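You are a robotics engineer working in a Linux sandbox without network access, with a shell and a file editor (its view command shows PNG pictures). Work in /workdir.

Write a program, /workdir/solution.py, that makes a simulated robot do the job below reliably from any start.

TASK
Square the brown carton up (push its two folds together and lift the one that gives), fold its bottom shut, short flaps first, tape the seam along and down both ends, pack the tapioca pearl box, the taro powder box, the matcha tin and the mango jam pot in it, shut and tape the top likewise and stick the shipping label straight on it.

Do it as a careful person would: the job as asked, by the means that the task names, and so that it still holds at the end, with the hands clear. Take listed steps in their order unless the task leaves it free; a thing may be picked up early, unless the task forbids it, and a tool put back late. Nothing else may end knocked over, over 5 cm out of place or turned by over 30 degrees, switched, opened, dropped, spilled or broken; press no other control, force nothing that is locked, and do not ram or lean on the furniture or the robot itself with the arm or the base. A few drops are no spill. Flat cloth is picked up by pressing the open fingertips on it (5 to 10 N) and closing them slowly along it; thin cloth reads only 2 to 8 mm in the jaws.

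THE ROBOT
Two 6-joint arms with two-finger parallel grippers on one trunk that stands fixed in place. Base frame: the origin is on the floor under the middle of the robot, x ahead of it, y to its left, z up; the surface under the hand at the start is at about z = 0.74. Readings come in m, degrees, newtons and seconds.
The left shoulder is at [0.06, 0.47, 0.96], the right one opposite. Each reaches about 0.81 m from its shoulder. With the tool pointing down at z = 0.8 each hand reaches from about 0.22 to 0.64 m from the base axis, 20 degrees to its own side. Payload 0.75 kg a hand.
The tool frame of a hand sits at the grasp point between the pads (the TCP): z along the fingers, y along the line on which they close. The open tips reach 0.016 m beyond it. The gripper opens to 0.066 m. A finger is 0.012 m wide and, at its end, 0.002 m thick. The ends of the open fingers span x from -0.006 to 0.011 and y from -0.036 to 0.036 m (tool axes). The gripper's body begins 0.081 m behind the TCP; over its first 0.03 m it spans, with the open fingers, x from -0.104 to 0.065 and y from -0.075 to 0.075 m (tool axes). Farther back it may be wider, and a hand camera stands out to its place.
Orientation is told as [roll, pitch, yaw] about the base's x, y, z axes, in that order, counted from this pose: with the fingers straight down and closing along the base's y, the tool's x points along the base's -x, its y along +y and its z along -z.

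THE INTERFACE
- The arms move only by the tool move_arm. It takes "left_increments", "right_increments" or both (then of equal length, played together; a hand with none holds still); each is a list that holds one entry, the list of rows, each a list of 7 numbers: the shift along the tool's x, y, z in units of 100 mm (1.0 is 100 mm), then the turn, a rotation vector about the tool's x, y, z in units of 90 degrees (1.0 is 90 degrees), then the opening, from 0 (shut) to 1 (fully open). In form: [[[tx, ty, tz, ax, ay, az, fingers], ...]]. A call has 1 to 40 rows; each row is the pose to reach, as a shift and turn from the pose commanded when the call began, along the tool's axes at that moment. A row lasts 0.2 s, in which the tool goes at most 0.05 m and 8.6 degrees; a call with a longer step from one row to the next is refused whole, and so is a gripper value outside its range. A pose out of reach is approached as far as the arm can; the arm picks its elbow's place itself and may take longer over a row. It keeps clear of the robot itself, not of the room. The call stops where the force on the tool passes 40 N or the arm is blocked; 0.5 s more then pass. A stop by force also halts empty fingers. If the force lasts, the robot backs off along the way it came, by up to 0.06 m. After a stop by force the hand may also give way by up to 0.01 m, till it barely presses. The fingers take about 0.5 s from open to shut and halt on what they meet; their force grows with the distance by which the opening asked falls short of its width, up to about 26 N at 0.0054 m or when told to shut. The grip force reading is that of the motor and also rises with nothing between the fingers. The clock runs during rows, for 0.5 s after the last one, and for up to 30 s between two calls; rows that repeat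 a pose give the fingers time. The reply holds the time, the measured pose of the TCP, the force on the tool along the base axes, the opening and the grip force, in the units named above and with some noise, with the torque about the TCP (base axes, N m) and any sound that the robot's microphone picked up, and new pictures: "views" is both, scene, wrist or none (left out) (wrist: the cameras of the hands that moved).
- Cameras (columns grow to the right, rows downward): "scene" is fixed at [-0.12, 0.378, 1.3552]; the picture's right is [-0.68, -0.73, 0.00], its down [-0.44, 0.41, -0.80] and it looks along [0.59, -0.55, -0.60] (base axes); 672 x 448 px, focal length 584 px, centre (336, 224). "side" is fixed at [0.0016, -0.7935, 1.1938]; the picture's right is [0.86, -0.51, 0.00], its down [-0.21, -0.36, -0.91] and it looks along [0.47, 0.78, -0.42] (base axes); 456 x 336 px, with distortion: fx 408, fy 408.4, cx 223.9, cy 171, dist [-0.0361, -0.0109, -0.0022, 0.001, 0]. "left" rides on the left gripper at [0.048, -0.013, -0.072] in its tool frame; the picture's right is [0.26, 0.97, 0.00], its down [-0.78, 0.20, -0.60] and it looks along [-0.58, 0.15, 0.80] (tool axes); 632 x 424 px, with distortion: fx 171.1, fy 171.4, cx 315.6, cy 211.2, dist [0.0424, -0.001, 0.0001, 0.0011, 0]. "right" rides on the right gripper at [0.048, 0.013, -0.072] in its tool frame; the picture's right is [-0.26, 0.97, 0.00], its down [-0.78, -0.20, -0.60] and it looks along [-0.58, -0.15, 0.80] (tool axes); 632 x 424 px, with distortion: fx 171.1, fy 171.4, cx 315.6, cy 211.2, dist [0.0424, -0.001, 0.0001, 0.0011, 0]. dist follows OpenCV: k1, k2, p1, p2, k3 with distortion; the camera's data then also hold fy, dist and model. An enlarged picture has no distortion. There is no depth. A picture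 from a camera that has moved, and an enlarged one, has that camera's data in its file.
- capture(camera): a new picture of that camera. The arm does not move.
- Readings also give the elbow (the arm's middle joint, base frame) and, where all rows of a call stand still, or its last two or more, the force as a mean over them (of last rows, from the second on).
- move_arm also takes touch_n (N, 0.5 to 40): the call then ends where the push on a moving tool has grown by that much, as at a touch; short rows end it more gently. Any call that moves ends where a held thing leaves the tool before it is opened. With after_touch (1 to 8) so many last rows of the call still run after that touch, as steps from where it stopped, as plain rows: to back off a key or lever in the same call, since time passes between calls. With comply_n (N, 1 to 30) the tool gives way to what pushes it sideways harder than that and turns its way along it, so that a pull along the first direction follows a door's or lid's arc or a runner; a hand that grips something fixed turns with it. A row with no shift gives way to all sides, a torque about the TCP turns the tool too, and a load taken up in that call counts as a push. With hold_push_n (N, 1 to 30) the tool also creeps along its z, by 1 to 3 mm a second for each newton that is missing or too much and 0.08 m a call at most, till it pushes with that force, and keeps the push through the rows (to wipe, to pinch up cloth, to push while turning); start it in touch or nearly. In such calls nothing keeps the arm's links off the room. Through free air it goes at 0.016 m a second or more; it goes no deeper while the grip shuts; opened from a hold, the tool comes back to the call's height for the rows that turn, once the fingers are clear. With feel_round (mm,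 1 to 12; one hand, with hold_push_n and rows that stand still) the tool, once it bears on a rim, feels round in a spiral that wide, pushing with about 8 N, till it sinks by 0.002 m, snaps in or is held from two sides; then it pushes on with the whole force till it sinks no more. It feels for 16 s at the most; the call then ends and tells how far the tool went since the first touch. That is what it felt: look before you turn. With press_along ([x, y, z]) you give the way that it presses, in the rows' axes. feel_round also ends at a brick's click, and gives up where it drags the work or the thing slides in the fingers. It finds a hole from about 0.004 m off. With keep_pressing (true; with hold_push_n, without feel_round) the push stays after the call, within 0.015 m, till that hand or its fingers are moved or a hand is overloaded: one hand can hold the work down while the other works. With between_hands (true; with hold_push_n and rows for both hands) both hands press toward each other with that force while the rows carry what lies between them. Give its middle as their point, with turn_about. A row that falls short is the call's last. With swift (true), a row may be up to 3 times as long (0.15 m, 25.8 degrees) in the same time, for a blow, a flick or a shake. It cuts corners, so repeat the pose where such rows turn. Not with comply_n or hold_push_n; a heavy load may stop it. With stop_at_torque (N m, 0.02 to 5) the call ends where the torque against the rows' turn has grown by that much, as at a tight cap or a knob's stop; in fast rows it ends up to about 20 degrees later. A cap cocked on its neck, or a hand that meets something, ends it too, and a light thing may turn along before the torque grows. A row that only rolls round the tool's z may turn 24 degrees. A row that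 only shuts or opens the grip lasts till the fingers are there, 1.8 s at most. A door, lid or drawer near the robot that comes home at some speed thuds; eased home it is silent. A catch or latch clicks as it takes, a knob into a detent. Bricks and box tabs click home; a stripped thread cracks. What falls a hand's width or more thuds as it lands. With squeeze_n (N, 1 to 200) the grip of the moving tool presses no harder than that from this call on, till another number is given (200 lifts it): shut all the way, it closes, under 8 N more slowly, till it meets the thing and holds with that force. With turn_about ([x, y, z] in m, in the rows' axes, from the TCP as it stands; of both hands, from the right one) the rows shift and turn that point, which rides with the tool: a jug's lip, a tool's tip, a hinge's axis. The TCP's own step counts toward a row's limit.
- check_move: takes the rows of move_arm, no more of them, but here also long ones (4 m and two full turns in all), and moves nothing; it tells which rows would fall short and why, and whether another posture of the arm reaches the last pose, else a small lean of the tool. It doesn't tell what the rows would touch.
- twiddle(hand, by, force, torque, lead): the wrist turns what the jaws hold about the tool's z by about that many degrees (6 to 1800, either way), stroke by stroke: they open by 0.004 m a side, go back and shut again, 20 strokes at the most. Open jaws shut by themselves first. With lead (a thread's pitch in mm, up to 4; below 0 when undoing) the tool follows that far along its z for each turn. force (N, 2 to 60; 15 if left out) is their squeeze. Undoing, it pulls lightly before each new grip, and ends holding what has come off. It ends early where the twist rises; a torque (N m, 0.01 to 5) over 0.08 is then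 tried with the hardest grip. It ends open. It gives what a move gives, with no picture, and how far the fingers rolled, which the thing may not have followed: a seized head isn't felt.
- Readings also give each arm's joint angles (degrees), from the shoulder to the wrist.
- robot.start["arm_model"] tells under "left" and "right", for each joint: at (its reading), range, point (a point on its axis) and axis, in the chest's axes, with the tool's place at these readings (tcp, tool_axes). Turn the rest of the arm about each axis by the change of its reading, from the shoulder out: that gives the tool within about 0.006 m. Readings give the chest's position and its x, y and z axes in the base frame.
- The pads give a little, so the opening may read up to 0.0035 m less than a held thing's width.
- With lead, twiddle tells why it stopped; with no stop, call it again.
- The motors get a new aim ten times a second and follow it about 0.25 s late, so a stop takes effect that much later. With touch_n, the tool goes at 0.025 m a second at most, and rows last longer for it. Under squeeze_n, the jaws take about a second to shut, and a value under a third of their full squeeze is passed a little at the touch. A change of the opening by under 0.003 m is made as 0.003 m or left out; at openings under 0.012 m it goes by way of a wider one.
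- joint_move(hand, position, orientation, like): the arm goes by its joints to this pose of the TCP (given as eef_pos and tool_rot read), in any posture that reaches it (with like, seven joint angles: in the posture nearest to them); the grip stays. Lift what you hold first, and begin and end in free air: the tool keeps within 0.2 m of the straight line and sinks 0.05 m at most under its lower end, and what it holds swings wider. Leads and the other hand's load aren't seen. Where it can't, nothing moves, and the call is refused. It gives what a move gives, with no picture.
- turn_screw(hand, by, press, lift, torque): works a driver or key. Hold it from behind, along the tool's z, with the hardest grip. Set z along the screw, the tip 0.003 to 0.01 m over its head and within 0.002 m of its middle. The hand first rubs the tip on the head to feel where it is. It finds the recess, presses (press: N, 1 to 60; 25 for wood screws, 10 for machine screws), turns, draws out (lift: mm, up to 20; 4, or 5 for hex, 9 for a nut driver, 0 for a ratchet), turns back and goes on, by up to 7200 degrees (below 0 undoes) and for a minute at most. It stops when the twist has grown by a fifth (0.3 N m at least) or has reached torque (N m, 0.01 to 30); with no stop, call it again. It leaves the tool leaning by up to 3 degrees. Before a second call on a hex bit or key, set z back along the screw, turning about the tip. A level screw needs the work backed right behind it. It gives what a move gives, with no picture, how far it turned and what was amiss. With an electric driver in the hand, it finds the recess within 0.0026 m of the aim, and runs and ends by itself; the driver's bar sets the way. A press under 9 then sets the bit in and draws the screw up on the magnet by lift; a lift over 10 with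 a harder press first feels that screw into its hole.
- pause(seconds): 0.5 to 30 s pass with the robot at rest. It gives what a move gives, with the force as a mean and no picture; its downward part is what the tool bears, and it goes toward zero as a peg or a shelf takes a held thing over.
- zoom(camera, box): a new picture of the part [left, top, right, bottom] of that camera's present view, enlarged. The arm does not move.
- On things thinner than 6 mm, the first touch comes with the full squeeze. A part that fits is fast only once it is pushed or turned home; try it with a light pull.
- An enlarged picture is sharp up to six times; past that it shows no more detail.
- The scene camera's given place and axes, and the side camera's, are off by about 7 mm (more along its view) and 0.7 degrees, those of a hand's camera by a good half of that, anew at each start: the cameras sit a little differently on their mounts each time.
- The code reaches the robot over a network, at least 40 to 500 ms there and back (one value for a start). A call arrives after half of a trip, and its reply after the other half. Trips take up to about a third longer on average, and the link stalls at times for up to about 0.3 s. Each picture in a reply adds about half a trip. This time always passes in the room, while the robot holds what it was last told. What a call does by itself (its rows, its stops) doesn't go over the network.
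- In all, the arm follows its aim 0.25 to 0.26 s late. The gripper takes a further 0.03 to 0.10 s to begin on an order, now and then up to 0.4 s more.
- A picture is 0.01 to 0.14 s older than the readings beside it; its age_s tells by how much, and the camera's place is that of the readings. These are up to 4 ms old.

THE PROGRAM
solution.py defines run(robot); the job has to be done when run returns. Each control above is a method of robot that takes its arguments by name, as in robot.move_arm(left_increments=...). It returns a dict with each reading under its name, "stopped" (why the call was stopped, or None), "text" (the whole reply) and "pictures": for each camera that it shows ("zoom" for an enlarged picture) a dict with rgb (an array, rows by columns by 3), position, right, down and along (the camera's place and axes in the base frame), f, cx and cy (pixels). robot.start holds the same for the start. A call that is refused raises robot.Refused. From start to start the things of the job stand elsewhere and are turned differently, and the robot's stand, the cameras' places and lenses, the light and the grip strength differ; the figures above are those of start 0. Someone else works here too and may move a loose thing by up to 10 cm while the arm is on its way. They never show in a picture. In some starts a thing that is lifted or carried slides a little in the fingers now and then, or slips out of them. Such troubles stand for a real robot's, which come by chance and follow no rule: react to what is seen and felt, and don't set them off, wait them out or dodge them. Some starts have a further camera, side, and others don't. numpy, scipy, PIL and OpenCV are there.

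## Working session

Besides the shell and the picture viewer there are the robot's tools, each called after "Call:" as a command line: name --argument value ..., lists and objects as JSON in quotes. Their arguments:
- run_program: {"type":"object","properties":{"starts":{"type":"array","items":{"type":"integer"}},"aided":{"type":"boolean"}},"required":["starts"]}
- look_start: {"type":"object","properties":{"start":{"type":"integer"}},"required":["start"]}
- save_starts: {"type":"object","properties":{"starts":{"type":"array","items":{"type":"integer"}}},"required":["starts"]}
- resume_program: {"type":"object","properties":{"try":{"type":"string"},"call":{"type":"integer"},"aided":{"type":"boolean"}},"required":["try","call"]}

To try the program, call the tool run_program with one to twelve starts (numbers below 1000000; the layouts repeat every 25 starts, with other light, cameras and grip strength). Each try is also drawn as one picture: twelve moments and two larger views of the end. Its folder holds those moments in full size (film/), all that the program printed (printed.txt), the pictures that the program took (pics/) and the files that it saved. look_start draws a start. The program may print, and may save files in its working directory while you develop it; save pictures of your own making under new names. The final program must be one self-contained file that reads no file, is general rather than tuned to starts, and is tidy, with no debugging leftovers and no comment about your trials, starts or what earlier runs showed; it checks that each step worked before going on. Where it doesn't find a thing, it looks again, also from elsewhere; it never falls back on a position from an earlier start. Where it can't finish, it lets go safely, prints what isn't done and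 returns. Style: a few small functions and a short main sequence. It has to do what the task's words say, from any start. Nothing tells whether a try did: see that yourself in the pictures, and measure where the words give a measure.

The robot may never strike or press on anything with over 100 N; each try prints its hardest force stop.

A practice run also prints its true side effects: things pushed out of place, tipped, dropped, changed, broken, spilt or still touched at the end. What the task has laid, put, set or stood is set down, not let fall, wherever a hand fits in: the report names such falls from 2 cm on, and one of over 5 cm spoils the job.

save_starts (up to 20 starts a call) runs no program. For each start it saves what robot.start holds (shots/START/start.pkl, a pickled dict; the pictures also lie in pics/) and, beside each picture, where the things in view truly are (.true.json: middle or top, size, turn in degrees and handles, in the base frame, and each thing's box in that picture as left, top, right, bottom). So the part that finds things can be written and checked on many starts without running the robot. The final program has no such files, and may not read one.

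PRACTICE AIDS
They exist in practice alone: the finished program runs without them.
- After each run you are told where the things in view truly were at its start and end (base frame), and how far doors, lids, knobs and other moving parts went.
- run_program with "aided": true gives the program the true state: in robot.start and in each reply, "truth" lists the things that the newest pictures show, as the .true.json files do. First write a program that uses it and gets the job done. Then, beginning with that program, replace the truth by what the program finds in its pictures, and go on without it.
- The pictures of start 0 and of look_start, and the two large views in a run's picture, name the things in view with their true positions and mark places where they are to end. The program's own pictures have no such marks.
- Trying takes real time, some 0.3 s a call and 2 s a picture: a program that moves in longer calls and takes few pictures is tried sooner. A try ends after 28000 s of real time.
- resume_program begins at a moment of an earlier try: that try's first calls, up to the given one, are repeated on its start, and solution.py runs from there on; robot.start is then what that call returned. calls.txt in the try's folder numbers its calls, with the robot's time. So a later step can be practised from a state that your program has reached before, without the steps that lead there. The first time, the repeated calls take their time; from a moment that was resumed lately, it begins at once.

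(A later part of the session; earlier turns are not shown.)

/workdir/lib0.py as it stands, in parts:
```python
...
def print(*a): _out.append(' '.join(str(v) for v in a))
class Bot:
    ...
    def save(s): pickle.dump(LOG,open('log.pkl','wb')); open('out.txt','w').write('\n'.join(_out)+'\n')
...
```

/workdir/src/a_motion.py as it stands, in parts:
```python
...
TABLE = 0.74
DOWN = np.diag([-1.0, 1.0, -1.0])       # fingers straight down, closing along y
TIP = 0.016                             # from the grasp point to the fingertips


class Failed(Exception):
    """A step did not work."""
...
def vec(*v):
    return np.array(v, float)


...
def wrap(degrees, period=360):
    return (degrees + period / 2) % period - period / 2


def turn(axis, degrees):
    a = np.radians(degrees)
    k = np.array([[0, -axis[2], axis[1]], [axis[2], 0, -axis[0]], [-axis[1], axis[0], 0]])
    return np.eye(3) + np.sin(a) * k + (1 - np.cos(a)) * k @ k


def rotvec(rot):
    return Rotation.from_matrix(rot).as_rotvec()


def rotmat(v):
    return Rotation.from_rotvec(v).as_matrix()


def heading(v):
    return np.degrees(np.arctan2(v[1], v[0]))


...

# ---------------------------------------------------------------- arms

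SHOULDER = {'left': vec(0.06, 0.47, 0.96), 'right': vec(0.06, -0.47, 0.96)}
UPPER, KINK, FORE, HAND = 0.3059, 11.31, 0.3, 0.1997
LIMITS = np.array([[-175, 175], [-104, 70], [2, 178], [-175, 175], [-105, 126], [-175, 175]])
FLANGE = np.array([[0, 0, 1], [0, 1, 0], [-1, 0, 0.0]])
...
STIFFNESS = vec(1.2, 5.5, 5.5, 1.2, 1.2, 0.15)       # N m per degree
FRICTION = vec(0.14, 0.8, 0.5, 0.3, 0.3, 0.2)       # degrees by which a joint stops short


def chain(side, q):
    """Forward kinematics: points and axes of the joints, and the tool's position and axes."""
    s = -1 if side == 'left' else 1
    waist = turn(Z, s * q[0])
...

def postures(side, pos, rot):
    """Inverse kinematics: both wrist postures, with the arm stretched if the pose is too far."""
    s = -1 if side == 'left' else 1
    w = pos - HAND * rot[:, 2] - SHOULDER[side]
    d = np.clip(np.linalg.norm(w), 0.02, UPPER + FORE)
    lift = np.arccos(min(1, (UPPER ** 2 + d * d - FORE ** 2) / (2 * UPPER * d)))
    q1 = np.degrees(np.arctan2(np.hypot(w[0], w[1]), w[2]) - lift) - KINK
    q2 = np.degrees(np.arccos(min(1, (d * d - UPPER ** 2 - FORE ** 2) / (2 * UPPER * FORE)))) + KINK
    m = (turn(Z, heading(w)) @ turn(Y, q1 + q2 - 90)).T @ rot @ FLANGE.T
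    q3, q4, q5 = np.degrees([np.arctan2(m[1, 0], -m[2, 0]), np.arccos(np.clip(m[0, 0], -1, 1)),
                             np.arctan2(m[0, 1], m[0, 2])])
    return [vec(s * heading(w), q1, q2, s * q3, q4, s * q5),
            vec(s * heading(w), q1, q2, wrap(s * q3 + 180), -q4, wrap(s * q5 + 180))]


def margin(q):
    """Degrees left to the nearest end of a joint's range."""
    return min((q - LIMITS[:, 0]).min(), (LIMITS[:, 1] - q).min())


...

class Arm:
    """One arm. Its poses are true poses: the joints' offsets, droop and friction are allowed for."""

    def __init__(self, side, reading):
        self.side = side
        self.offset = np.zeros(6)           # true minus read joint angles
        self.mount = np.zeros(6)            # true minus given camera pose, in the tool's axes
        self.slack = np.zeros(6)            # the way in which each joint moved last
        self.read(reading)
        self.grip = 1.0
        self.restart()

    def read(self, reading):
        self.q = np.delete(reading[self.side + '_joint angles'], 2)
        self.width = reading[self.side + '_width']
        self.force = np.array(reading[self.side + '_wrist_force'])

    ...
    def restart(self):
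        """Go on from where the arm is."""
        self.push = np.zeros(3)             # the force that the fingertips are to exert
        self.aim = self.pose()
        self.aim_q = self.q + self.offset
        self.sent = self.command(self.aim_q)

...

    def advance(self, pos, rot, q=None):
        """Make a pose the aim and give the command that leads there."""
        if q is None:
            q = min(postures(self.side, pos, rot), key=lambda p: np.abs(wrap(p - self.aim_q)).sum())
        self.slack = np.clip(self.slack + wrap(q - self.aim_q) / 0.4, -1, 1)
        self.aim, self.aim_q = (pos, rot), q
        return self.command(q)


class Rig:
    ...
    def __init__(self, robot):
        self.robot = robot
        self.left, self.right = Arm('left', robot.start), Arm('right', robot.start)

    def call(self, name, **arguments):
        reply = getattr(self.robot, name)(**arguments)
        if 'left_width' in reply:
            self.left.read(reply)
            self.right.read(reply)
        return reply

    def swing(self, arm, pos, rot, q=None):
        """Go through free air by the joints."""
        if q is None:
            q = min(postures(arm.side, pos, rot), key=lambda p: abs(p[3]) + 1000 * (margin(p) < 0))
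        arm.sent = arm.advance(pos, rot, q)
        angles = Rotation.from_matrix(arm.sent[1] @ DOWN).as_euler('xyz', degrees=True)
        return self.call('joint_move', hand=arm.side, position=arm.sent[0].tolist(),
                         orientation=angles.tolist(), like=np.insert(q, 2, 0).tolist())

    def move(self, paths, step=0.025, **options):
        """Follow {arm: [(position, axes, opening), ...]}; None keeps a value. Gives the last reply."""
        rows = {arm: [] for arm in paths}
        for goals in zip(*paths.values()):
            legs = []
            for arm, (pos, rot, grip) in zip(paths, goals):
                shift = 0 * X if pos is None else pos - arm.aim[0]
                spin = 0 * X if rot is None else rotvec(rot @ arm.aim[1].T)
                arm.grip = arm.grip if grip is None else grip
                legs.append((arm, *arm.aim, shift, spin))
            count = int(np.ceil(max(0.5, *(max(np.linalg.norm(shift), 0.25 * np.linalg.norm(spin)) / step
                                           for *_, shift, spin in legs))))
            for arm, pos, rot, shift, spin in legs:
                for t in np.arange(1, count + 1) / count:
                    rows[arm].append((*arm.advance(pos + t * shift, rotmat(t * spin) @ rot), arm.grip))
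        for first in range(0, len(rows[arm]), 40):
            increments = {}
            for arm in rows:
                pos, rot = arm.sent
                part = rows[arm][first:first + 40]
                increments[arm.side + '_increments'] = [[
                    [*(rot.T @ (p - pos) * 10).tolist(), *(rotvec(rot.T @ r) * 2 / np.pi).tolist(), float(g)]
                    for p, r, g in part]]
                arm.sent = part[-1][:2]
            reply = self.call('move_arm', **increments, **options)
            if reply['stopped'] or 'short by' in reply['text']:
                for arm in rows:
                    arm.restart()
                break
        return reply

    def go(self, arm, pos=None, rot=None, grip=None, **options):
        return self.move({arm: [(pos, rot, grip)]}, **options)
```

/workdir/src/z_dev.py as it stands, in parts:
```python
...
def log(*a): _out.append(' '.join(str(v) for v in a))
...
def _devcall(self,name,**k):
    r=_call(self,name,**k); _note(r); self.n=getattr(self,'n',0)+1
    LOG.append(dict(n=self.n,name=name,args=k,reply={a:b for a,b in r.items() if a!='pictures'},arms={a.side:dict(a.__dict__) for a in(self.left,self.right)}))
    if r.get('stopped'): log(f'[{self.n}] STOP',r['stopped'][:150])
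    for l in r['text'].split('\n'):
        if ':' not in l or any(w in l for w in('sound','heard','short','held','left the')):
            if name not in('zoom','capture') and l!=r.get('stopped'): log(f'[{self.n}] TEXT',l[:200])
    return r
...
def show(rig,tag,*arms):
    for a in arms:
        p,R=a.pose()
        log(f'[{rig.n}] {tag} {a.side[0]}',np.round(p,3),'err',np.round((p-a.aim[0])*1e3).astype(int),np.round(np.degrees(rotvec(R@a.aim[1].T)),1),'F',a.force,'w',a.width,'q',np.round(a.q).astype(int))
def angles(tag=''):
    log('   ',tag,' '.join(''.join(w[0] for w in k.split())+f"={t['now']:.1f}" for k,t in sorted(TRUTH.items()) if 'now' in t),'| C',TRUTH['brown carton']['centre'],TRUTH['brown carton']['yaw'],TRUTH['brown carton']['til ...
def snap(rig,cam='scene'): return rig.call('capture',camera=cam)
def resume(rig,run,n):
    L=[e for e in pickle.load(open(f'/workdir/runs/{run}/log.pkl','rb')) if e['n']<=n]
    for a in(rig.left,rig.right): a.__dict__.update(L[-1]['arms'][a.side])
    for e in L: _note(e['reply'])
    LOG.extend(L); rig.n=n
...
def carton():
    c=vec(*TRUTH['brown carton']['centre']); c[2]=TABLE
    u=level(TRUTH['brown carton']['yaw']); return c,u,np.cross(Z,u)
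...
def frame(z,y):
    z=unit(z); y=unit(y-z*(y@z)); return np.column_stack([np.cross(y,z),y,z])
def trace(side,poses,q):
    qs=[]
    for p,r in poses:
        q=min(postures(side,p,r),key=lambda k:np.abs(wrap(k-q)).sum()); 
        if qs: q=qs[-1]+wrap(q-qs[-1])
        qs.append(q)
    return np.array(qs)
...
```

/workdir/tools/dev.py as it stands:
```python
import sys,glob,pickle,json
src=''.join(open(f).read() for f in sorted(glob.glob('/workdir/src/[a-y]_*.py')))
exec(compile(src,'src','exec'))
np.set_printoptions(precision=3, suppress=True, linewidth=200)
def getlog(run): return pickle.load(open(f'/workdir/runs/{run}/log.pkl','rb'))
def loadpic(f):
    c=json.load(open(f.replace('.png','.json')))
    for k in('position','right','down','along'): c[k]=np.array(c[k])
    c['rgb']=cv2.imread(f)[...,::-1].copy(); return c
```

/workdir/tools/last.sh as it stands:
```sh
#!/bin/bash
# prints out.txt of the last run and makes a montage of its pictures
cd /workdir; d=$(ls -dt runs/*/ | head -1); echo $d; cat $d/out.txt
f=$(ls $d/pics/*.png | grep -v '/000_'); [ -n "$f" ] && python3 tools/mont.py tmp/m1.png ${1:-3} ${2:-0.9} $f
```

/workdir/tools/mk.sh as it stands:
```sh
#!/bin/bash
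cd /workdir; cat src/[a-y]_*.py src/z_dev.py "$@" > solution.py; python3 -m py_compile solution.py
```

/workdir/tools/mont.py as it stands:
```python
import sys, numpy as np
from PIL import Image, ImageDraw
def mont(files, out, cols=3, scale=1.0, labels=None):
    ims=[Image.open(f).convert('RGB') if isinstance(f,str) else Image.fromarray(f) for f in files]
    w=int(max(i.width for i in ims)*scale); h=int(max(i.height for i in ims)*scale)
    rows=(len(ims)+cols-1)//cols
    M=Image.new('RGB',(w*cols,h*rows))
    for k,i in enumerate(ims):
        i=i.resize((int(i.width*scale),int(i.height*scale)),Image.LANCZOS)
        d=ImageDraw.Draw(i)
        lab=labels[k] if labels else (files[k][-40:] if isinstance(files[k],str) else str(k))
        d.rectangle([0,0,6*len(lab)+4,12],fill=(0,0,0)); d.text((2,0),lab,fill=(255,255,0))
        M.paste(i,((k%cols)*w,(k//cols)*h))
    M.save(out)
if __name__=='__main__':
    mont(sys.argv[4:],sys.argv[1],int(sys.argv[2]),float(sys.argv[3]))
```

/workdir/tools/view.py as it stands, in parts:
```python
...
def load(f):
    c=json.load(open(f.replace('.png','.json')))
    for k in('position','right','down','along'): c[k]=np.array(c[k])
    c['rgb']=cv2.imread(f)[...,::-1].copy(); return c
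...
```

```bash
cd /workdir && python3 - <<'E'
s=open('src/a_motion.py').read()
old=s[s.index("    def move(self, paths"):s.index("    def go(self, arm")]
new='''    def move(self, paths, step=0.025, **options):
        """Follow {arm: [(position, axes, opening), ...]}; None keeps a value. Gives the last reply."""
        arms = list(paths)
        rows = [[arm.sent + (arm.grip,) for arm in arms]]
        for goals in zip(*paths.values()):
            ends = []
            for arm, (pos, rot, grip) in zip(arms, goals):
                ends.append((arm.aim[0] if pos is None else pos, arm.aim[1] if rot is None else rot))
                arm.grip = arm.grip if grip is None else grip
            for poses in between([arm.aim for arm in arms], ends, step):
                commands = [arm.advance(*pose) for arm, pose in zip(arms, poses)]
                rows += [[pose + (arm.grip,) for arm, pose in zip(arms, part)]
                         for part in between([row[:2] for row in rows[-1]], commands, 0.035)]
        for first in range(1, len(rows), 40):
            increments = {}
            for arm, part in zip(arms, zip(*rows[first:first + 40])):
                pos, rot = arm.sent
                increments[arm.side + '_increments'] = [[
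                    [*(rot.T @ (p - pos) * 10).tolist(), *(rotvec(rot.T @ r) * 2 / np.pi).tolist(), float(g)]
                    for p, r, g in part]]
                arm.sent = part[-1][:2]
            reply = self.call('move_arm', **increments, **options)
            if reply['stopped'] or 'short by' in reply['text']:
                for arm in arms:
                    arm.restart()
                break
        return reply

'''
s=s.replace(old,new)
s=s.replace('''# ---------------------------------------------------------------- arms
''','''def between(starts, ends, step):
    """Even steps from each start pose to its end pose; a radian of turn counts as 0.25 m."""
    legs = [(p0, r0, p1 - p0, rotvec(r1 @ r0.T)) for (p0, r0), (p1, r1) in zip(starts, ends)]
    length = max(max(np.linalg.norm(shift), 0.25 * np.linalg.norm(spin)) for *_, shift, spin in legs)
    count = max(1, int(np.ceil(length / step)))
    return [[(pos + t * shift, rotmat(t * spin) @ rot) for pos, rot, shift, spin in legs]
            for t in np.arange(1, count + 1) / count]


# ---------------------------------------------------------------- arms
''')
open('src/a_motion.py','w').write(s)
E
tools/mk.sh exp/e10.py
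```

```text
(no output)
```

Call:
resume_program --try "023_start9" --call 49 --aided true

```text
start 9: the program ran to its end; ended at 140 s after 20 calls; force stops 0; side effects: none; picture: runs/026_start9/film.png
truly, at the start (base frame, m): brown carton middle [0.39, -0.105, 0.742], turned -90.0 degrees; tapioca pearl box middle [0.25, 0.088, 0.76], turned -162.0 degrees; brown carton inside top [0.345, -0.105, 0.828], turned -90.0 degrees; taro powder box middle [0.399, 0.269, 0.758], turned 6.0 degrees; matcha tin middle [0.445, 0.09, 0.76], turned -90.0 degrees; mango jam pot middle [0.379, 0.181, 0.76], turned -120.0 degrees; shipping label middle [0.555, 0.14, 0.815], turned -90.0 degrees; brown carton left bottom flap middle [0.3, -0.07, 0.749], turned to 0.0 degrees (shut 90.0, open 0.0); brown carton front bottom flap middle [0.296, -0.105, 0.742], turned to 0.0 degrees (shut 90.0, open 0.0); brown carton left wall middle [0.39, -0.07, 0.749], turned to 2.0 degrees (shut 90.0, open 0.0); label feeder middle [0.581, 0.14, 0.777], turned -90.0 degrees; brown carton back bottom flap middle [0.296, -0.275, 0.752], turned to 0.0 degrees (shut 90.0, open 0.0); brown carton left top flap middle [0.48, -0.07, 0.749], turned to 0.0 degrees (shut 90.0, open 0.0); brown carton back wall middle [0.39, -0.275, 0.752], turned to 178.0 degrees (shut 90.0, open 0.0); brown carton front top flap middle [0.484, -0.105, 0.742], turned to 0.0 degrees (shut 90.0, open 0.0); brown carton right bottom flap middle [0.3, -0.31, 0.745], turned to -0.0 degrees (shut 90.0, open 0.0)
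truly, at the end (base frame, m): brown carton middle [0.474, -0.039, 0.742], turned -111.0 degrees; tapioca pearl box middle [0.25, 0.088, 0.76], turned -162.0 degrees; brown carton inside top [0.433, -0.022, 0.828], turned -111.0 degrees; taro powder box middle [0.399, 0.269, 0.758], turned 6.0 degrees; matcha tin middle [0.469, 0.133, 0.76], turned -68.0 degrees; mango jam pot middle [0.379, 0.181, 0.76], turned -120.0 degrees; shipping label middle [0.555, 0.14, 0.815], turned -90.0 degrees; brown carton right wall middle [0.426, -0.162, 0.828], turned to 82.6 degrees (shut 90.0, open 0.0); brown carton right bottom flap middle [0.342, -0.128, 0.828], turned to 1.5 degrees (shut 90.0, open 0.0); brown carton back wall middle [0.466, -0.059, 0.914], turned to 97.4 degrees (shut 90.0, open 0.0); brown carton right top flap middle [0.509, -0.195, 0.828], turned to -0.0 degrees (shut 90.0, open 0.0); brown carton back bottom flap middle [0.379, -0.025, 0.915], turned to -1.1 degrees (shut 90.0, open 0.0); brown carton back top flap middle [0.553, -0.093, 0.915], turned to -1.1 degrees (shut 90.0, open 0.0); brown carton left bottom flap middle [0.431, 0.097, 0.828], turned to 0.0 degrees (shut 90.0, open 0.0); brown carton front bottom flap middle [0.387, -0.004, 0.742], turned to 0.1 degrees (shut 90.0, open 0.0); brown carton front top flap middle [0.561, -0.073, 0.742], turned to 0.1 degrees (shut 90.0, open 0.0)
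truly, parts that move: brown carton left bottom flap turns from 90 (shut) to 0 (open) degrees: 0 at the start, 0 to 0 on the way, 0 at the end; brown carton front bottom flap turns from 90 (shut) to 0 (open) degrees: 0 at the start, -0.1 to 0.1 on the way, 0.1 at the end; brown carton left wall turns from 90 (shut) to 0 (open) degrees: 2 at the start, 2 to 96.4 on the way, 82.6 at the end; brown carton back bottom flap turns from 90 (shut) to 0 (open) degrees: 0 at the start, -1.2 to 0 on the way, -1.1 at the end; brown carton left top flap turns from 90 (shut) to 0 (open) degrees: 0 at the start, 0 to 1.3 on the way, 1.3 at the end; brown carton back wall turns from 90 (shut) to 0 (open) degrees: 178 at the start, 83.6 to 178 on the way, 97.4 at the end; brown carton front top flap turns from 90 (shut) to 0 (open) degrees: 0 at the start, 0 to 0.1 on the way, 0.1 at the end; brown carton right bottom flap turns from 90 (shut) to 0 (open) degrees: -0 at the start, -0 to 2.4 on the way, 1.5 at the end
```

```bash
cd /workdir && tools/last.sh 3 0.7
```

```text
runs/026_start9/
    free bbf=-1.2 btf=-1.1 bw=98.3 fbf=-0.0 ftf=0.1 lbf=0.0 ltf=0.0 lw=81.8 rbf=0.4 rtf=-0.0 rw=81.8 | C [0.457, -0.094, 0.742] -90.0 0
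plan right [-67. -24.] min [ 31.   3.  71.  50. -83. -62.] max [ 82.  28. 141. 199. -25.  78.] step 25.0
plan right [ 37. -67.] min [  31.    3.   71. -130.   25.  -62.] max [ 82.  28. 141.  19.  83.  78.] step 25.0
[56] pinch r [ 0.347 -0.116  0.912] err [ 0  2 -2] [-0.1  0.1  0.2] F [ 0.3 -2.2  2.2] w 0.0 q [  70   28  132 -132   77   76]
     bbf=-1.1 btf=-1.1 bw=86.3 fbf=0.1 ftf=0.1 lbf=0.0 ltf=0.0 lw=93.7 rbf=1.5 rtf=-0.0 rw=93.7 | C [0.474, -0.039, 0.742] -111.0 0
    2 bbf=-1.1 btf=-1.1 bw=97.0 fbf=0.1 ftf=0.1 lbf=0.0 ltf=0.0 lw=83.0 rbf=1.5 rtf=-0.0 rw=83.0 | C [0.474, -0.039, 0.742] -111.0 0
    3 bbf=-1.1 btf=-1.1 bw=97.4 fbf=0.1 ftf=0.1 lbf=0.0 ltf=0.0 lw=82.6 rbf=1.5 rtf=-0.0 rw=82.6 | C [0.474, -0.039, 0.742] -111.0 0
    4 bbf=-1.1 btf=-1.1 bw=97.4 fbf=0.1 ftf=0.1 lbf=0.0 ltf=1.3 lw=82.6 rbf=1.5 rtf=-0.0 rw=82.6 | C [0.474, -0.039, 0.742] -111.0 0
    5 bbf=-1.1 btf=-1.1 bw=97.4 fbf=0.1 ftf=0.1 lbf=0.0 ltf=1.3 lw=82.6 rbf=1.5 rtf=-0.0 rw=82.6 | C [0.474, -0.039, 0.742] -111.0 0
    6 bbf=-1.1 btf=-1.1 bw=97.4 fbf=0.1 ftf=0.1 lbf=0.0 ltf=1.3 lw=82.6 rbf=1.5 rtf=-0.0 rw=82.6 | C [0.474, -0.039, 0.742] -111.0 0
    7 bbf=-1.1 btf=-1.1 bw=97.4 fbf=0.1 ftf=0.1 lbf=0.0 ltf=1.3 lw=82.6 rbf=1.5 rtf=-0.0 rw=82.6 | C [0.474, -0.039, 0.742] -111.0 0
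[69] down r [ 0.397 -0.225  0.984] err [ 0 -1 -2] [-0.1 -0.1 -0.1] F [ 0.9 -0.3  1.8] w 0.0 q [ 45   5 101 -23  64  68]
{'name': 'brown carton inside', 'top': [0.433, -0.022, 0.828], 'size': [0.228, 0.158], 'yaw': -111.0}
```

View /workdir/tmp/m1.png

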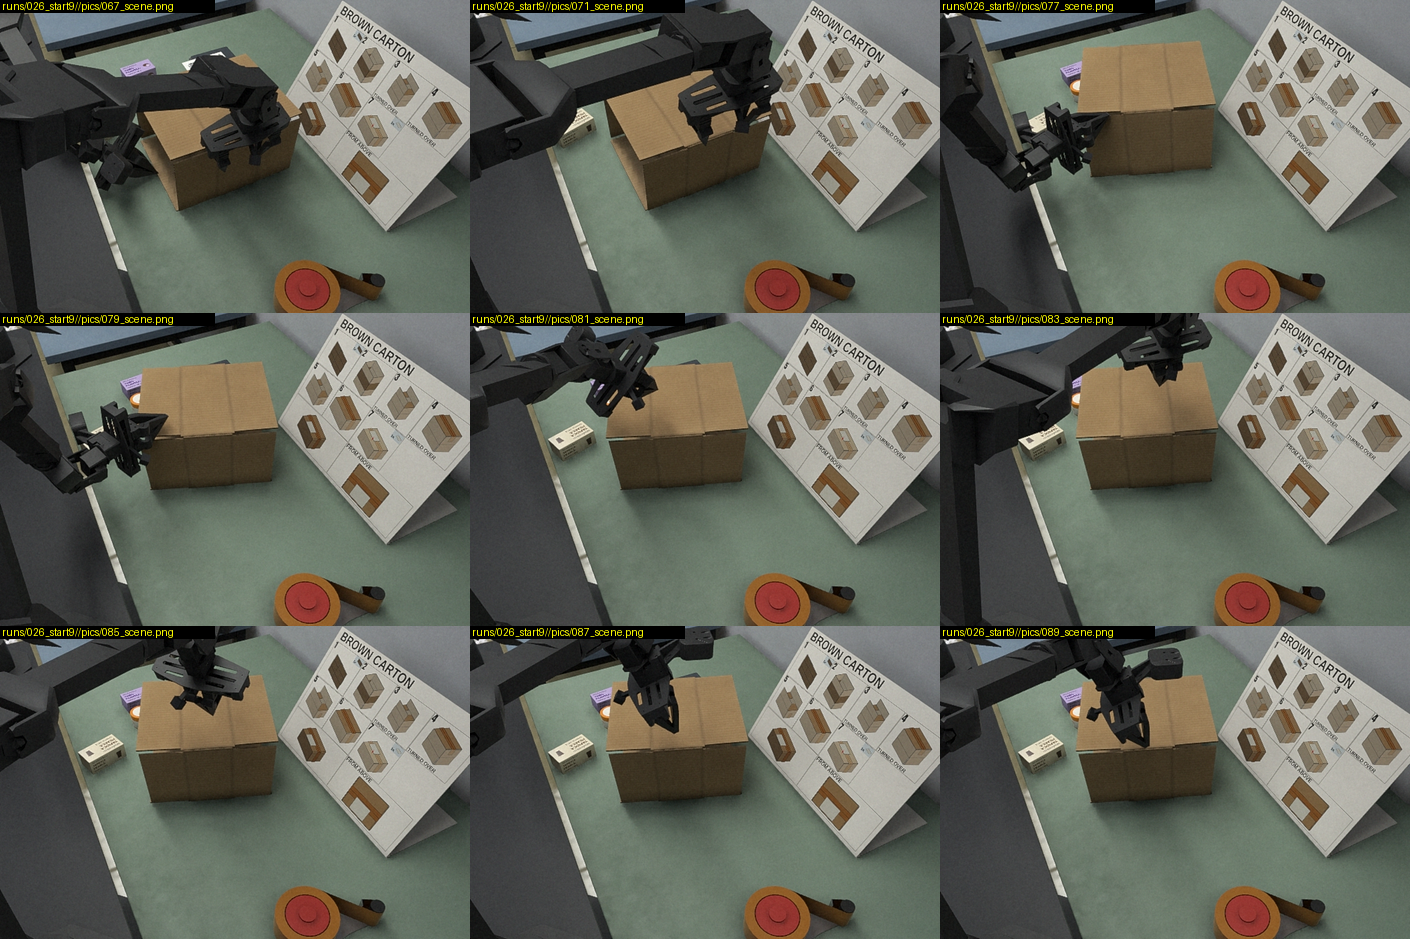

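```bash
cd /workdir && tail -22 runs/026_start9/calls.txt | tr '\n' ';'; ls runs/026_start9/film; python3 - <<'E'
exec(open('tools/dev.py').read())
L=getlog('026_start9')
for e in L[49:57]:
    r=e['reply']
    print(e['n'],e['name'],r.get('right_eef_pos'),r.get('right_wrist_force'),[ (t['centre'],t['yaw']) for t in r.get('truth') or [] if t['name']=='brown carton'])
E
python3 tools/mont.py tmp/m1.png 3 0.7 $(ls runs/026_start9/film/* | head -6)
```

```text
48 99.5 s move_arm;49 100.1 s capture;50 102.8 s move_arm;51 106.3 s move_arm;52 106.6 s capture;53 108.9 s move_arm;54 112.6 s joint_move;55 115.5 s move_arm;56 117.2 s move_arm;57 117.6 s capture;58 119.2 s move_arm;59 119.7 s capture;60 123.5 s move_arm;61 123.9 s capture;62 127.8 s move_arm;63 128.2 s capture;64 132.4 s move_arm;65 132.8 s capture;66 137.2 s move_arm;67 137.7 s capture;68 139.4 s move_arm;69 139.8 s capture;00_99s.png
01_100s.png
02_106s.png
03_107s.png
04_113s.png
05_118s.png
06_124s.png
07_128s.png
08_133s.png
09_138s.png
10_140s.png
11_140s.png
50 move_arm [0.4401, -0.3142, 1.0018] [0.7, 0.1, -1.9] [([0.457, -0.094, 0.742], -90.0)]
51 move_arm [0.4406, -0.3143, 1.0039] [1.3, -0.2, -1.3] [([0.457, -0.094, 0.742], -90.0)]
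52 capture None None [([0.457, -0.094, 0.742], -90.0)]
53 move_arm [0.3005, -0.304, 1.0501] [3.4, 1.6, -0.1] [([0.457, -0.094, 0.742], -90.0)]
54 joint_move [0.2776, -0.1376, 0.917] [-0.2, 0.8, 1.5] [([0.455, -0.058, 0.742], -106.0)]
55 move_arm [0.3415, -0.1104, 0.9162] [-3.5, -3.8, 2.4] [([0.475, -0.04, 0.742], -110.0)]
56 move_arm [0.3418, -0.1083, 0.9169] [0.3, -2.2, 2.2] [([0.474, -0.039, 0.742], -111.0)]
57 capture None None [([0.474, -0.039, 0.742], -111.0)]
```

View /workdir/tmp/m1.png

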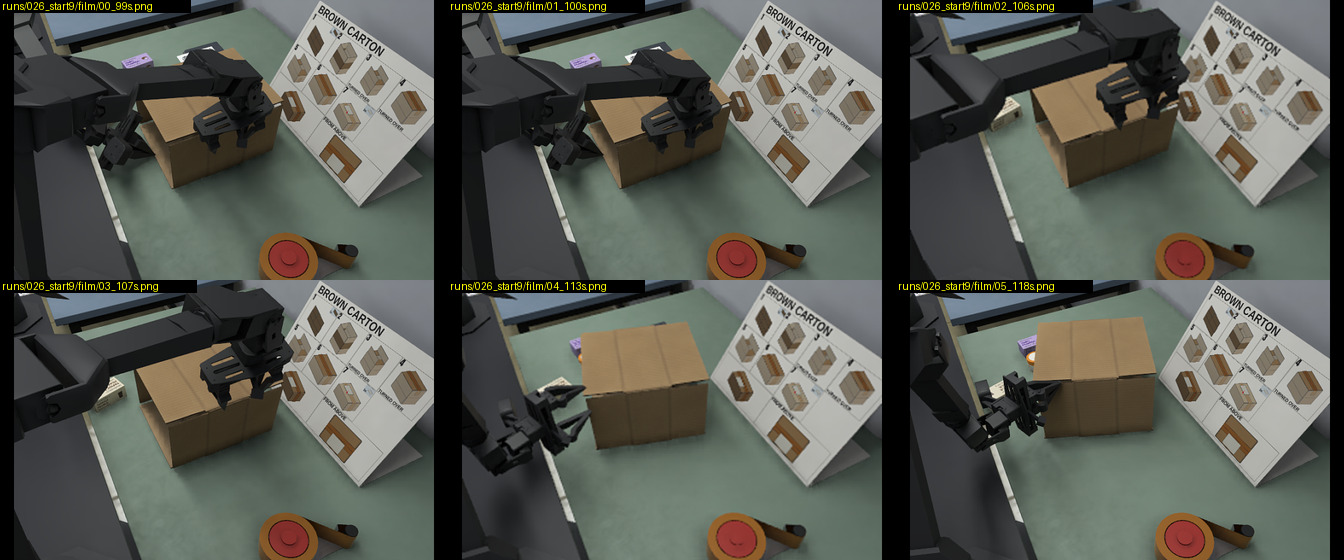

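```bash
cd /workdir && python3 - <<'E'
exec(open('tools/dev.py').read())
import pickle
s=pickle.load(open('shots/9/start.pkl','rb'))
print(s.keys())
print(s['arm_model']['right'])
E
python3 -c "
from PIL import Image
a=Image.open('/workdir/runs/026_start9/pics/087_scene.png').crop((150,0,400,200)).resize((750,600))
b=Image.open('/workdir/runs/026_start9/pics/081_scene.png').crop((50,0,300,200)).resize((750,600))
m=Image.new('RGB',(1500,600)); m.paste(a,(0,0)); m.paste(b,(750,0)); m.point(lambda v:int(255*(v/255)**.6)).save('/workdir/tmp/m1.png')"
```

```text
dict_keys(['stopped', 'text', 'clock', 'left_eef_pos', 'left_tool_rot', 'left_wrist_force', 'left_ft_torque', 'left_width', 'left_grasp_force', 'left_joint angles', 'left_elbow', 'right_eef_pos', 'right_tool_rot', 'right_wrist_force', 'right_ft_torque', 'right_width', 'right_grasp_force', 'right_joint angles', 'right_elbow', 'chest position', 'chest axes', 'pictures', 'arm_model'])
{'at': [60.74, 17.24, 0.0, 66.25, -0.02, 97.37, 60.47], 'range': [[-175.0, 175.0], [-104.0, 70.0], [0.0, 0.0], [2.0, 178.0], [-175.0, 175.0], [-105.0, 126.0], [-175.0, 175.0]], 'point': [[0.06, -0.47, -0.0481], [0.06, -0.47, 0.0], [0.06, -0.47, 0.0], [0.1313, -0.3428, 0.2689], [0.2284, -0.1694, 0.2915], [0.2769, -0.0828, 0.3029], [0.2762, -0.0842, 0.1981]], 'axis': [[0.0, 0.0, 1.0], [-0.8724, 0.4887, 0.0], [0.0, 0.0, 0.0], [-0.8724, 0.4887, 0.0], [0.4856, 0.8668, 0.1134], [-0.8724, 0.4888, -0.0004], [-0.007, -0.0133, -0.9999]], 'slides': [False, False, False, False, False, False, False], 'tcp': [0.2756, -0.0854, 0.1032], 'tool_axes': [[-1.0, -0.0039, 0.0063], [-0.004, 0.9999, -0.0132], [-0.0062, -0.0133, -0.9999]]}
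```

View /workdir/tmp/m1.png

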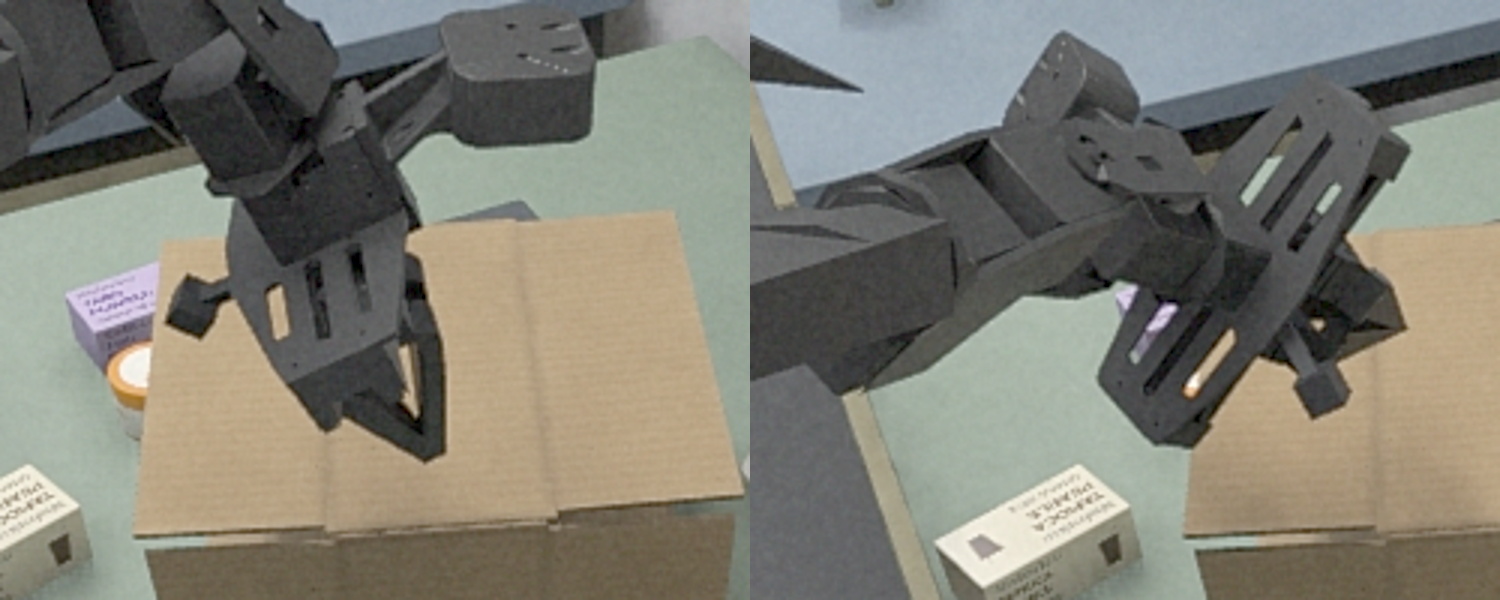

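```bash
cd /workdir && python3 - <<'E'
s=open('src/a_motion.py').read()
# single wrist posture
old=s[s.index("def postures("):s.index("def margin(")]
new='''def posture(side, pos, rot):
    """Inverse kinematics, with the arm stretched if the pose is too far."""
    s = -1 if side == 'left' else 1
    w = pos - HAND * rot[:, 2] - SHOULDER[side]
    d = np.clip(np.linalg.norm(w), 0.02, UPPER + FORE)
    lift = np.arccos(min(1, (UPPER ** 2 + d * d - FORE ** 2) / (2 * UPPER * d)))
    q1 = np.degrees(np.arctan2(np.hypot(w[0], w[1]), w[2]) - lift) - KINK
    q2 = np.degrees(np.arccos(min(1, (d * d - UPPER ** 2 - FORE ** 2) / (2 * UPPER * FORE)))) + KINK
    m = (turn(Z, heading(w)) @ turn(Y, q1 + q2 - 90)).T @ rot @ FLANGE.T
    q3, q4, q5 = np.degrees([np.arctan2(m[1, 0], -m[2, 0]), np.arccos(np.clip(m[0, 0], -1, 1)),
                             np.arctan2(m[0, 1], m[0, 2])])
    return vec(s * heading(w), q1, q2, s * q3, q4, s * q5)


'''
s=s.replace(old,new)
s=s.replace("LIMITS = np.array([[-175, 175], [-104, 70], [2, 178], [-175, 175], [-105, 126], [-175, 175]])","LIMITS = np.array([[-175, 175], [-104, 70], [20, 178], [-175, 175], [5, 126], [-175, 175]])")
s=s.replace('''    def advance(self, pos, rot, q=None):
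        """Make a pose the aim and give the command that leads there."""
        if q is None:
            q = min(postures(self.side, pos, rot), key=lambda p: np.abs(wrap(p - self.aim_q)).sum())
''','''    def advance(self, pos, rot):
        """Make a pose the aim and give the command that leads there."""
        q = posture(self.side, pos, rot)
''')
old=s[s.index("    def swing("):s.index("    def move(")]
new='''    def other(self, arm):
        return self.left if arm is self.right else self.right

    def travel(self, arm, pos, rot, grip=None, **options):
        """Go through free air, round the things that are known."""
        other = self.other(arm)
        room = Room(FIXTURES + sum(self.things.values(), []), balls(other.side, other.aim_q, other.width))
        way = route(lambda q: room.clearance(balls(arm.side, q, max(arm.width, OPEN * (grip or 0)), arm.load)),
                    arm.aim_q, posture(arm.side, pos, rot))
        return self.move({arm: [(*chain(arm.side, q)[2:], grip) for q in way]}, step=0.035, **options)

'''
s=s.replace(old,new)
s=s.replace('''        self.left, self.right = Arm('left', robot.start), Arm('right', robot.start)
''','''        self.left, self.right = Arm('left', robot.start), Arm('right', robot.start)
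        self.things = {}                    # name: boxes that the arms keep clear of
''')
s=s.replace('''        self.read(reading)
        self.grip = 1.0
''','''        self.load = []                      # balls round the thing in the hand
        self.read(reading)
        self.grip = 1.0
''')
s=s.replace('''TIP = 0.016                             # from the grasp point to the fingertips
''','''TIP = 0.016                             # from the grasp point to the fingertips
OPEN = 0.066
''')
s=s.replace('''class Arm:
''','''def balls(side, q, width, load=()):
    """The forearm, the hand and its load as balls: rows of x, y, z, radius."""
    points, _, pos, rot = chain(side, q)
    fingers = [(0, s * (width / 2 + out), z, r) for s in (-1, 1) for out, z, r in FINGER]
    hand = np.array(GRIPPER + fingers + list(load))
    hand[:, :3] = pos + hand[:, :3] @ rot.T
    return np.vstack([hand, np.column_stack([np.linspace(points[2], points[3], 7), np.full(7, 0.04)])])


def box(centre, axes, size):
    return np.asarray(centre, float), axes, np.asarray(size) / 2


FIXTURES = [box((0.5, 0, TABLE - 0.1), np.eye(3), (2, 3, 0.2)),         # the table
            box((0, 0, 0.66), np.eye(3), (0.34, 1.24, 0.38))]           # the robot's stand


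class Room:
    """Boxes and balls to keep clear of."""

    def __init__(self, boxes, others):
        self.centres, self.axes, self.halves = map(np.array, zip(*boxes))
        self.others = others

    def clearance(self, own):
        over = np.abs(np.einsum('bkj,kji->bki', own[:, None, :3] - self.centres, self.axes)) - self.halves
        to_boxes = np.linalg.norm(np.maximum(over, 0), axis=2) + np.minimum(over.max(2), 0)
        to_others = np.linalg.norm(own[:, None, :3] - self.others[:, :3], axis=2) - self.others[:, 3]
        return (np.minimum(to_boxes.min(1), to_others.min(1)) - own[:, 3]).min()


def route(clearance, start, goal):
    """Joint angles along a short way that keeps clear, by way of up to two random postures."""
    def steps(corners):
        return np.vstack([np.linspace(a, b, 2 + int(np.abs(b - a) @ LEVERS / 0.035))[1:]
                          for a, b in zip(corners, corners[1:])])

    def free(way):
        ends = [(start, clearance(start)), (goal, clearance(goal))]
        return all(clearance(q) > min(0.03, *(c - 0.003 + 0.15 * np.abs(q - end) @ LEVERS for end, c in ends))
                   for q in way[random.permutation(len(way))])

    if margin(goal) < 0:
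        raise Failed('a pose is out of reach')
    random = np.random.default_rng(0)
    if free(steps([start, goal])):
        return steps([start, goal])
    for spread in (8, 14, 20, 30, 45):
        ways = []
        for count in (1, 2) * 120:
            vias = [start + (goal - start) * t + spread * (random.normal(size=6) - vec(0, 0.7, 0.3, 0, 0, 0))
                    for t in np.sort(random.random(count))]
            if min(map(margin, vias)) > 8:
                ways.append(steps([start, *vias, goal]))
        for way in sorted(ways, key=len):
            if free(way):
                return way
    raise Failed('there is no free way for an arm')


class Arm:
''')
s=s.replace('''FRICTION = vec(0.14, 0.8, 0.5, 0.3, 0.3, 0.2)       # degrees by which a joint stops short
''','''FRICTION = vec(0.14, 0.8, 0.5, 0.3, 0.3, 0.2)       # degrees by which a joint stops short
LEVERS = np.radians([0.3, 0.3, 0.25, 0.15, 0.15, 0.15])     # metres of travel per degree, roughly
GRIPPER = [(0, -0.055, -0.085, 0.026), (0, 0, -0.09, 0.034), (0, 0.055, -0.085, 0.026), (0.05, 0, -0.075, 0.022),
           (-0.085, 0, -0.105, 0.032), (-0.045, 0, -0.125, 0.025), (0, 0, -0.14, 0.036)]
FINGER = [(0.002, 0.009, 0.007), (0.007, -0.012, 0.012), (0.015, -0.042, 0.02)]
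''')
open('src/a_motion.py','w').write(s)
s=open('src/z_dev.py').read()
s=s[:s.index('def trace(')]
s+='''def trace(side,poses):
    out=[poses[0]]
    for a,b in zip(poses,poses[1:]): out+=[p[0] for p in between([a[:2]],[b[:2]],.03)]
    return np.array([posture(side,*p[:2]) for p in out])
def score(side,poses,verbose=True):
    t=trace(side,poses); m=min(margin(q) for q in t)
    if verbose: log('plan',side,round(m),'min',t.min(0).round(),'max',t.max(0).round(),'step',np.abs(np.diff(t,axis=0)).max(initial=0).round())
    return m
def truebox(t):
    return box(t['centre'],turn(Z,t['yaw']),t['size'])
def goods(rig):
    for k in('tapioca pearl box','taro powder box','matcha tin','mango jam pot','label feeder'):
        if k in TRUTH: rig.things[k]=[truebox(TRUTH[k])]
    rig.things['board']=[box((.85,-.1,.9),np.eye(3),(.3,.6,.4))]
'''
s=s.replace("for a in(rig.left,rig.right): a.__dict__.update(L[-1]['arms'][a.side])","for a in(rig.left,rig.right): a.__dict__.update(L[-1]['arms'][a.side])\n    rig.things=L[-1].get('things',{})")
s=s.replace("arms={a.side:dict(a.__dict__) for a in(self.left,self.right)})","arms={a.side:dict(a.__dict__) for a in(self.left,self.right)},things=dict(self.things))")
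open('src/z_dev.py','w').write(s)
E
cat > exp/e10.py <<'E'
def main(rig):
    resume(rig,'026_start9',52); L,R=rig.left,rig.right
    goods(rig)
    c,u,v=carton(); th=np.radians(TRUTH['right wall']['now'])
    rig.things['carton']=[box(c+.089*Z+.01*u,turn(Z,heading(u)),(.275,.275,.18))]
    g=c+.17*np.cos(th)*u+(.0053+.17*np.sin(th))*Z-.11*v
    opts=[]
    for s in(1,-1):
        R0=frame(v-.4*u,s*Z); T1=turn(-u,90); T2=turn(Z,165-360-heading(u))@T1
        c2=vec(.42,-.14,TABLE); g2=c2+T2@Z*.087+(.1365+.11)*Z
        P=[(g-.07*R0[:,2],R0),(g,R0),(g+.03*Z,R0),(g+.085*Z+.05*v,turn(-u,45)@R0),(g+.11*Z+.11*v+.04*u,T1@R0),((g+.11*Z+.11*v+.04*u+g2+.03*Z)/2,rotmat(.5*rotvec(T2@T1.T))@T1@R0),(g2+.03*Z,T2@R0),(g2,T2@R0)]
        opts.append((score('right',P),P))
    _,P=max(opts,key=lambda o:o[0])
    rig.travel(R,*P[0]); show(rig,'pre',R); angles()
    go=lambda i,j,**k:rig.move({R:[(*p,None) for p in P[i:j]]},**k)
    go(1,2,step=.015); rig.go(R,grip=0); show(rig,'pinch',R); snap(rig); angles()
    for i in range(2,8):
        go(i,i+1,step=.015); snap(rig); angles(i)
    show(rig,'down',R); log(TRUTH['inside'])
E
tools/mk.sh exp/e10.py
```

```text
(no output)
```

Call:
resume_program --try "026_start9" --call 52 --aided true

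```text
start 9: the program ran to its end; ended at 144 s after 17 calls; force stops 0; side effects: parcel back bottom is still touched; picture: runs/027_start9/film.png
truly, at the start (base frame, m): brown carton middle [0.39, -0.105, 0.742], turned -90.0 degrees; tapioca pearl box middle [0.25, 0.088, 0.76], turned -162.0 degrees; brown carton inside top [0.345, -0.105, 0.828], turned -90.0 degrees; taro powder box middle [0.399, 0.269, 0.758], turned 6.0 degrees; matcha tin middle [0.445, 0.09, 0.76], turned -90.0 degrees; mango jam pot middle [0.379, 0.181, 0.76], turned -120.0 degrees; shipping label middle [0.555, 0.14, 0.815], turned -90.0 degrees; brown carton left bottom flap middle [0.3, -0.07, 0.749], turned to 0.0 degrees (shut 90.0, open 0.0); brown carton front bottom flap middle [0.296, -0.105, 0.742], turned to 0.0 degrees (shut 90.0, open 0.0); brown carton left wall middle [0.39, -0.07, 0.749], turned to 2.0 degrees (shut 90.0, open 0.0); label feeder middle [0.581, 0.14, 0.777], turned -90.0 degrees; brown carton back bottom flap middle [0.296, -0.275, 0.752], turned to 0.0 degrees (shut 90.0, open 0.0); brown carton left top flap middle [0.48, -0.07, 0.749], turned to 0.0 degrees (shut 90.0, open 0.0); brown carton back wall middle [0.39, -0.275, 0.752], turned to 178.0 degrees (shut 90.0, open 0.0); brown carton front top flap middle [0.484, -0.105, 0.742], turned to 0.0 degrees (shut 90.0, open 0.0); brown carton right bottom flap middle [0.3, -0.31, 0.745], turned to -0.0 degrees (shut 90.0, open 0.0)
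truly, at the end (base frame, m): brown carton middle [0.526, -0.11, 0.876], turned 165.0 degrees; tapioca pearl box middle [0.25, 0.088, 0.76], turned -162.0 degrees; brown carton inside top [0.503, -0.192, 0.922], turned 165.0 degrees; taro powder box middle [0.399, 0.269, 0.758], turned 6.0 degrees; matcha tin middle [0.445, 0.09, 0.76], turned -90.0 degrees; mango jam pot middle [0.379, 0.181, 0.76], turned -120.0 degrees; shipping label middle [0.555, 0.14, 0.815], turned -90.0 degrees; brown carton back bottom flap middle [0.397, -0.226, 0.973], turned to -3.2 degrees (shut 90.0, open 0.0); brown carton right bottom flap middle [0.345, -0.133, 0.967], turned to 0.4 degrees (shut 90.0, open 0.0); brown carton back wall middle [0.397, -0.225, 0.879], turned to 123.7 degrees (shut 90.0, open 0.0); brown carton right wall middle [0.344, -0.135, 0.878], turned to 56.3 degrees (shut 90.0, open 0.0); brown carton front bottom flap middle [0.526, -0.108, 0.97], turned to -0.0 degrees (shut 90.0, open 0.0); brown carton left bottom flap middle [0.579, -0.198, 0.967], turned to 0.0 degrees (shut 90.0, open 0.0); brown carton back top flap middle [0.396, -0.228, 0.785], turned to -1.1 degrees (shut 90.0, open 0.0); brown carton left wall middle [0.578, -0.2, 0.878], turned to 56.3 degrees (shut 90.0, open 0.0); brown carton right top flap middle [0.344, -0.137, 0.788], turned to 1.0 degrees (shut 90.0, open 0.0)
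truly, parts that move: brown carton left bottom flap turns from 90 (shut) to 0 (open) degrees: 0 at the start, 0 to 0 on the way, 0 at the end; brown carton front bottom flap turns from 90 (shut) to 0 (open) degrees: 0 at the start, -0.1 to 0 on the way, -0 at the end; brown carton left wall turns from 90 (shut) to 0 (open) degrees: 2 at the start, 2 to 82.6 on the way, 56.3 at the end; brown carton back bottom flap turns from 90 (shut) to 0 (open) degrees: 0 at the start, -46.5 to 1.5 on the way, -3.2 at the end; brown carton left top flap turns from 90 (shut) to 0 (open) degrees: 0 at the start, 0 to 0 on the way, 0 at the end; brown carton back wall turns from 90 (shut) to 0 (open) degrees: 178 at the start, 97.4 to 178 on the way, 123.7 at the end; brown carton front top flap turns from 90 (shut) to 0 (open) degrees: 0 at the start, 0 to 0 on the way, 0 at the end; brown carton right bottom flap turns from 90 (shut) to 0 (open) degrees: -0 at the start, -0 to 0.4 on the way, 0.4 at the end
```

```bash
cd /workdir && tools/last.sh 4 0.6
```

```text
runs/027_start9/
plan right -5 min [  31.    3.   71. -130.   25. -172.] max [ 82.  28. 141.  19.  83. 180.] step 351.0
plan right 20 min [  31.    3.   71. -130.   25.  -62.] max [ 82.  28. 141.  19.  83.  78.] step 25.0
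[54] pre r [ 0.281 -0.145  0.911] err [-1 -1 -3] [-0.4  0.1  0. ] F [0.4 0.3 2.2] w 0.066 q [  82   26  141 -121   84   79]
     bbf=-1.2 btf=-1.1 bw=98.3 fbf=-0.0 ftf=0.1 lbf=0.0 ltf=0.0 lw=81.8 rbf=0.4 rtf=-0.0 rw=81.8 | C [0.457, -0.094, 0.742] -90.0 0
[56] pinch r [ 0.347 -0.117  0.912] err [ 0  1 -2] [-0.5 -0.  -0.1] F [-1.  -1.6  1. ] w 0.0026 q [  70   28  132 -132   77   75]
     bbf=-0.5 btf=-1.1 bw=98.2 fbf=-0.0 ftf=0.1 lbf=0.0 ltf=0.0 lw=81.8 rbf=0.4 rtf=-0.0 rw=81.8 | C [0.456, -0.094, 0.743] -90.0 0
    2 bbf=1.5 btf=-1.1 bw=98.2 fbf=-0.0 ftf=0.1 lbf=0.0 ltf=0.0 lw=81.8 rbf=0.4 rtf=-0.0 rw=81.8 | C [0.45, -0.095, 0.77] -90.0 3
    3 bbf=-12.4 btf=-1.1 bw=100.2 fbf=-0.0 ftf=0.1 lbf=0.0 ltf=0.0 lw=79.8 rbf=0.4 rtf=-0.0 rw=79.8 | C [0.419, -0.092, 0.792] -90.0 25
    4 bbf=-46.5 btf=-1.1 bw=117.9 fbf=-0.0 ftf=0.1 lbf=0.0 ltf=0.0 lw=62.1 rbf=0.4 rtf=0.7 rw=62.1 | C [0.42, -0.084, 0.815] -92.0 36
    5 bbf=-26.1 btf=-1.1 bw=133.7 fbf=-0.0 ftf=0.1 lbf=0.0 ltf=0.0 lw=46.3 rbf=0.4 rtf=1.0 rw=46.3 | C [0.468, -0.052, 0.861] -143.0 63
    6 bbf=-15.8 btf=-1.1 bw=120.4 fbf=-0.0 ftf=0.1 lbf=0.0 ltf=0.0 lw=59.6 rbf=0.4 rtf=1.0 rw=59.6 | C [0.512, -0.12, 0.872] 165.0 75
    7 bbf=-3.2 btf=-1.1 bw=123.7 fbf=-0.0 ftf=0.1 lbf=0.0 ltf=0.0 lw=56.3 rbf=0.4 rtf=1.0 rw=56.3 | C [0.526, -0.11, 0.876] 165.0 89
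[69] down r [ 0.398 -0.224  0.988] err [0 0 1] [ 0.2 -0.3 -0.3] F [-0.9 -0.8  3.8] w 0.0026 q [ 45   5 100 -23  65  68]
{'name': 'brown carton inside', 'top': [0.503, -0.192, 0.923], 'size': [0.228, 0.158], 'yaw': 165.0}
```

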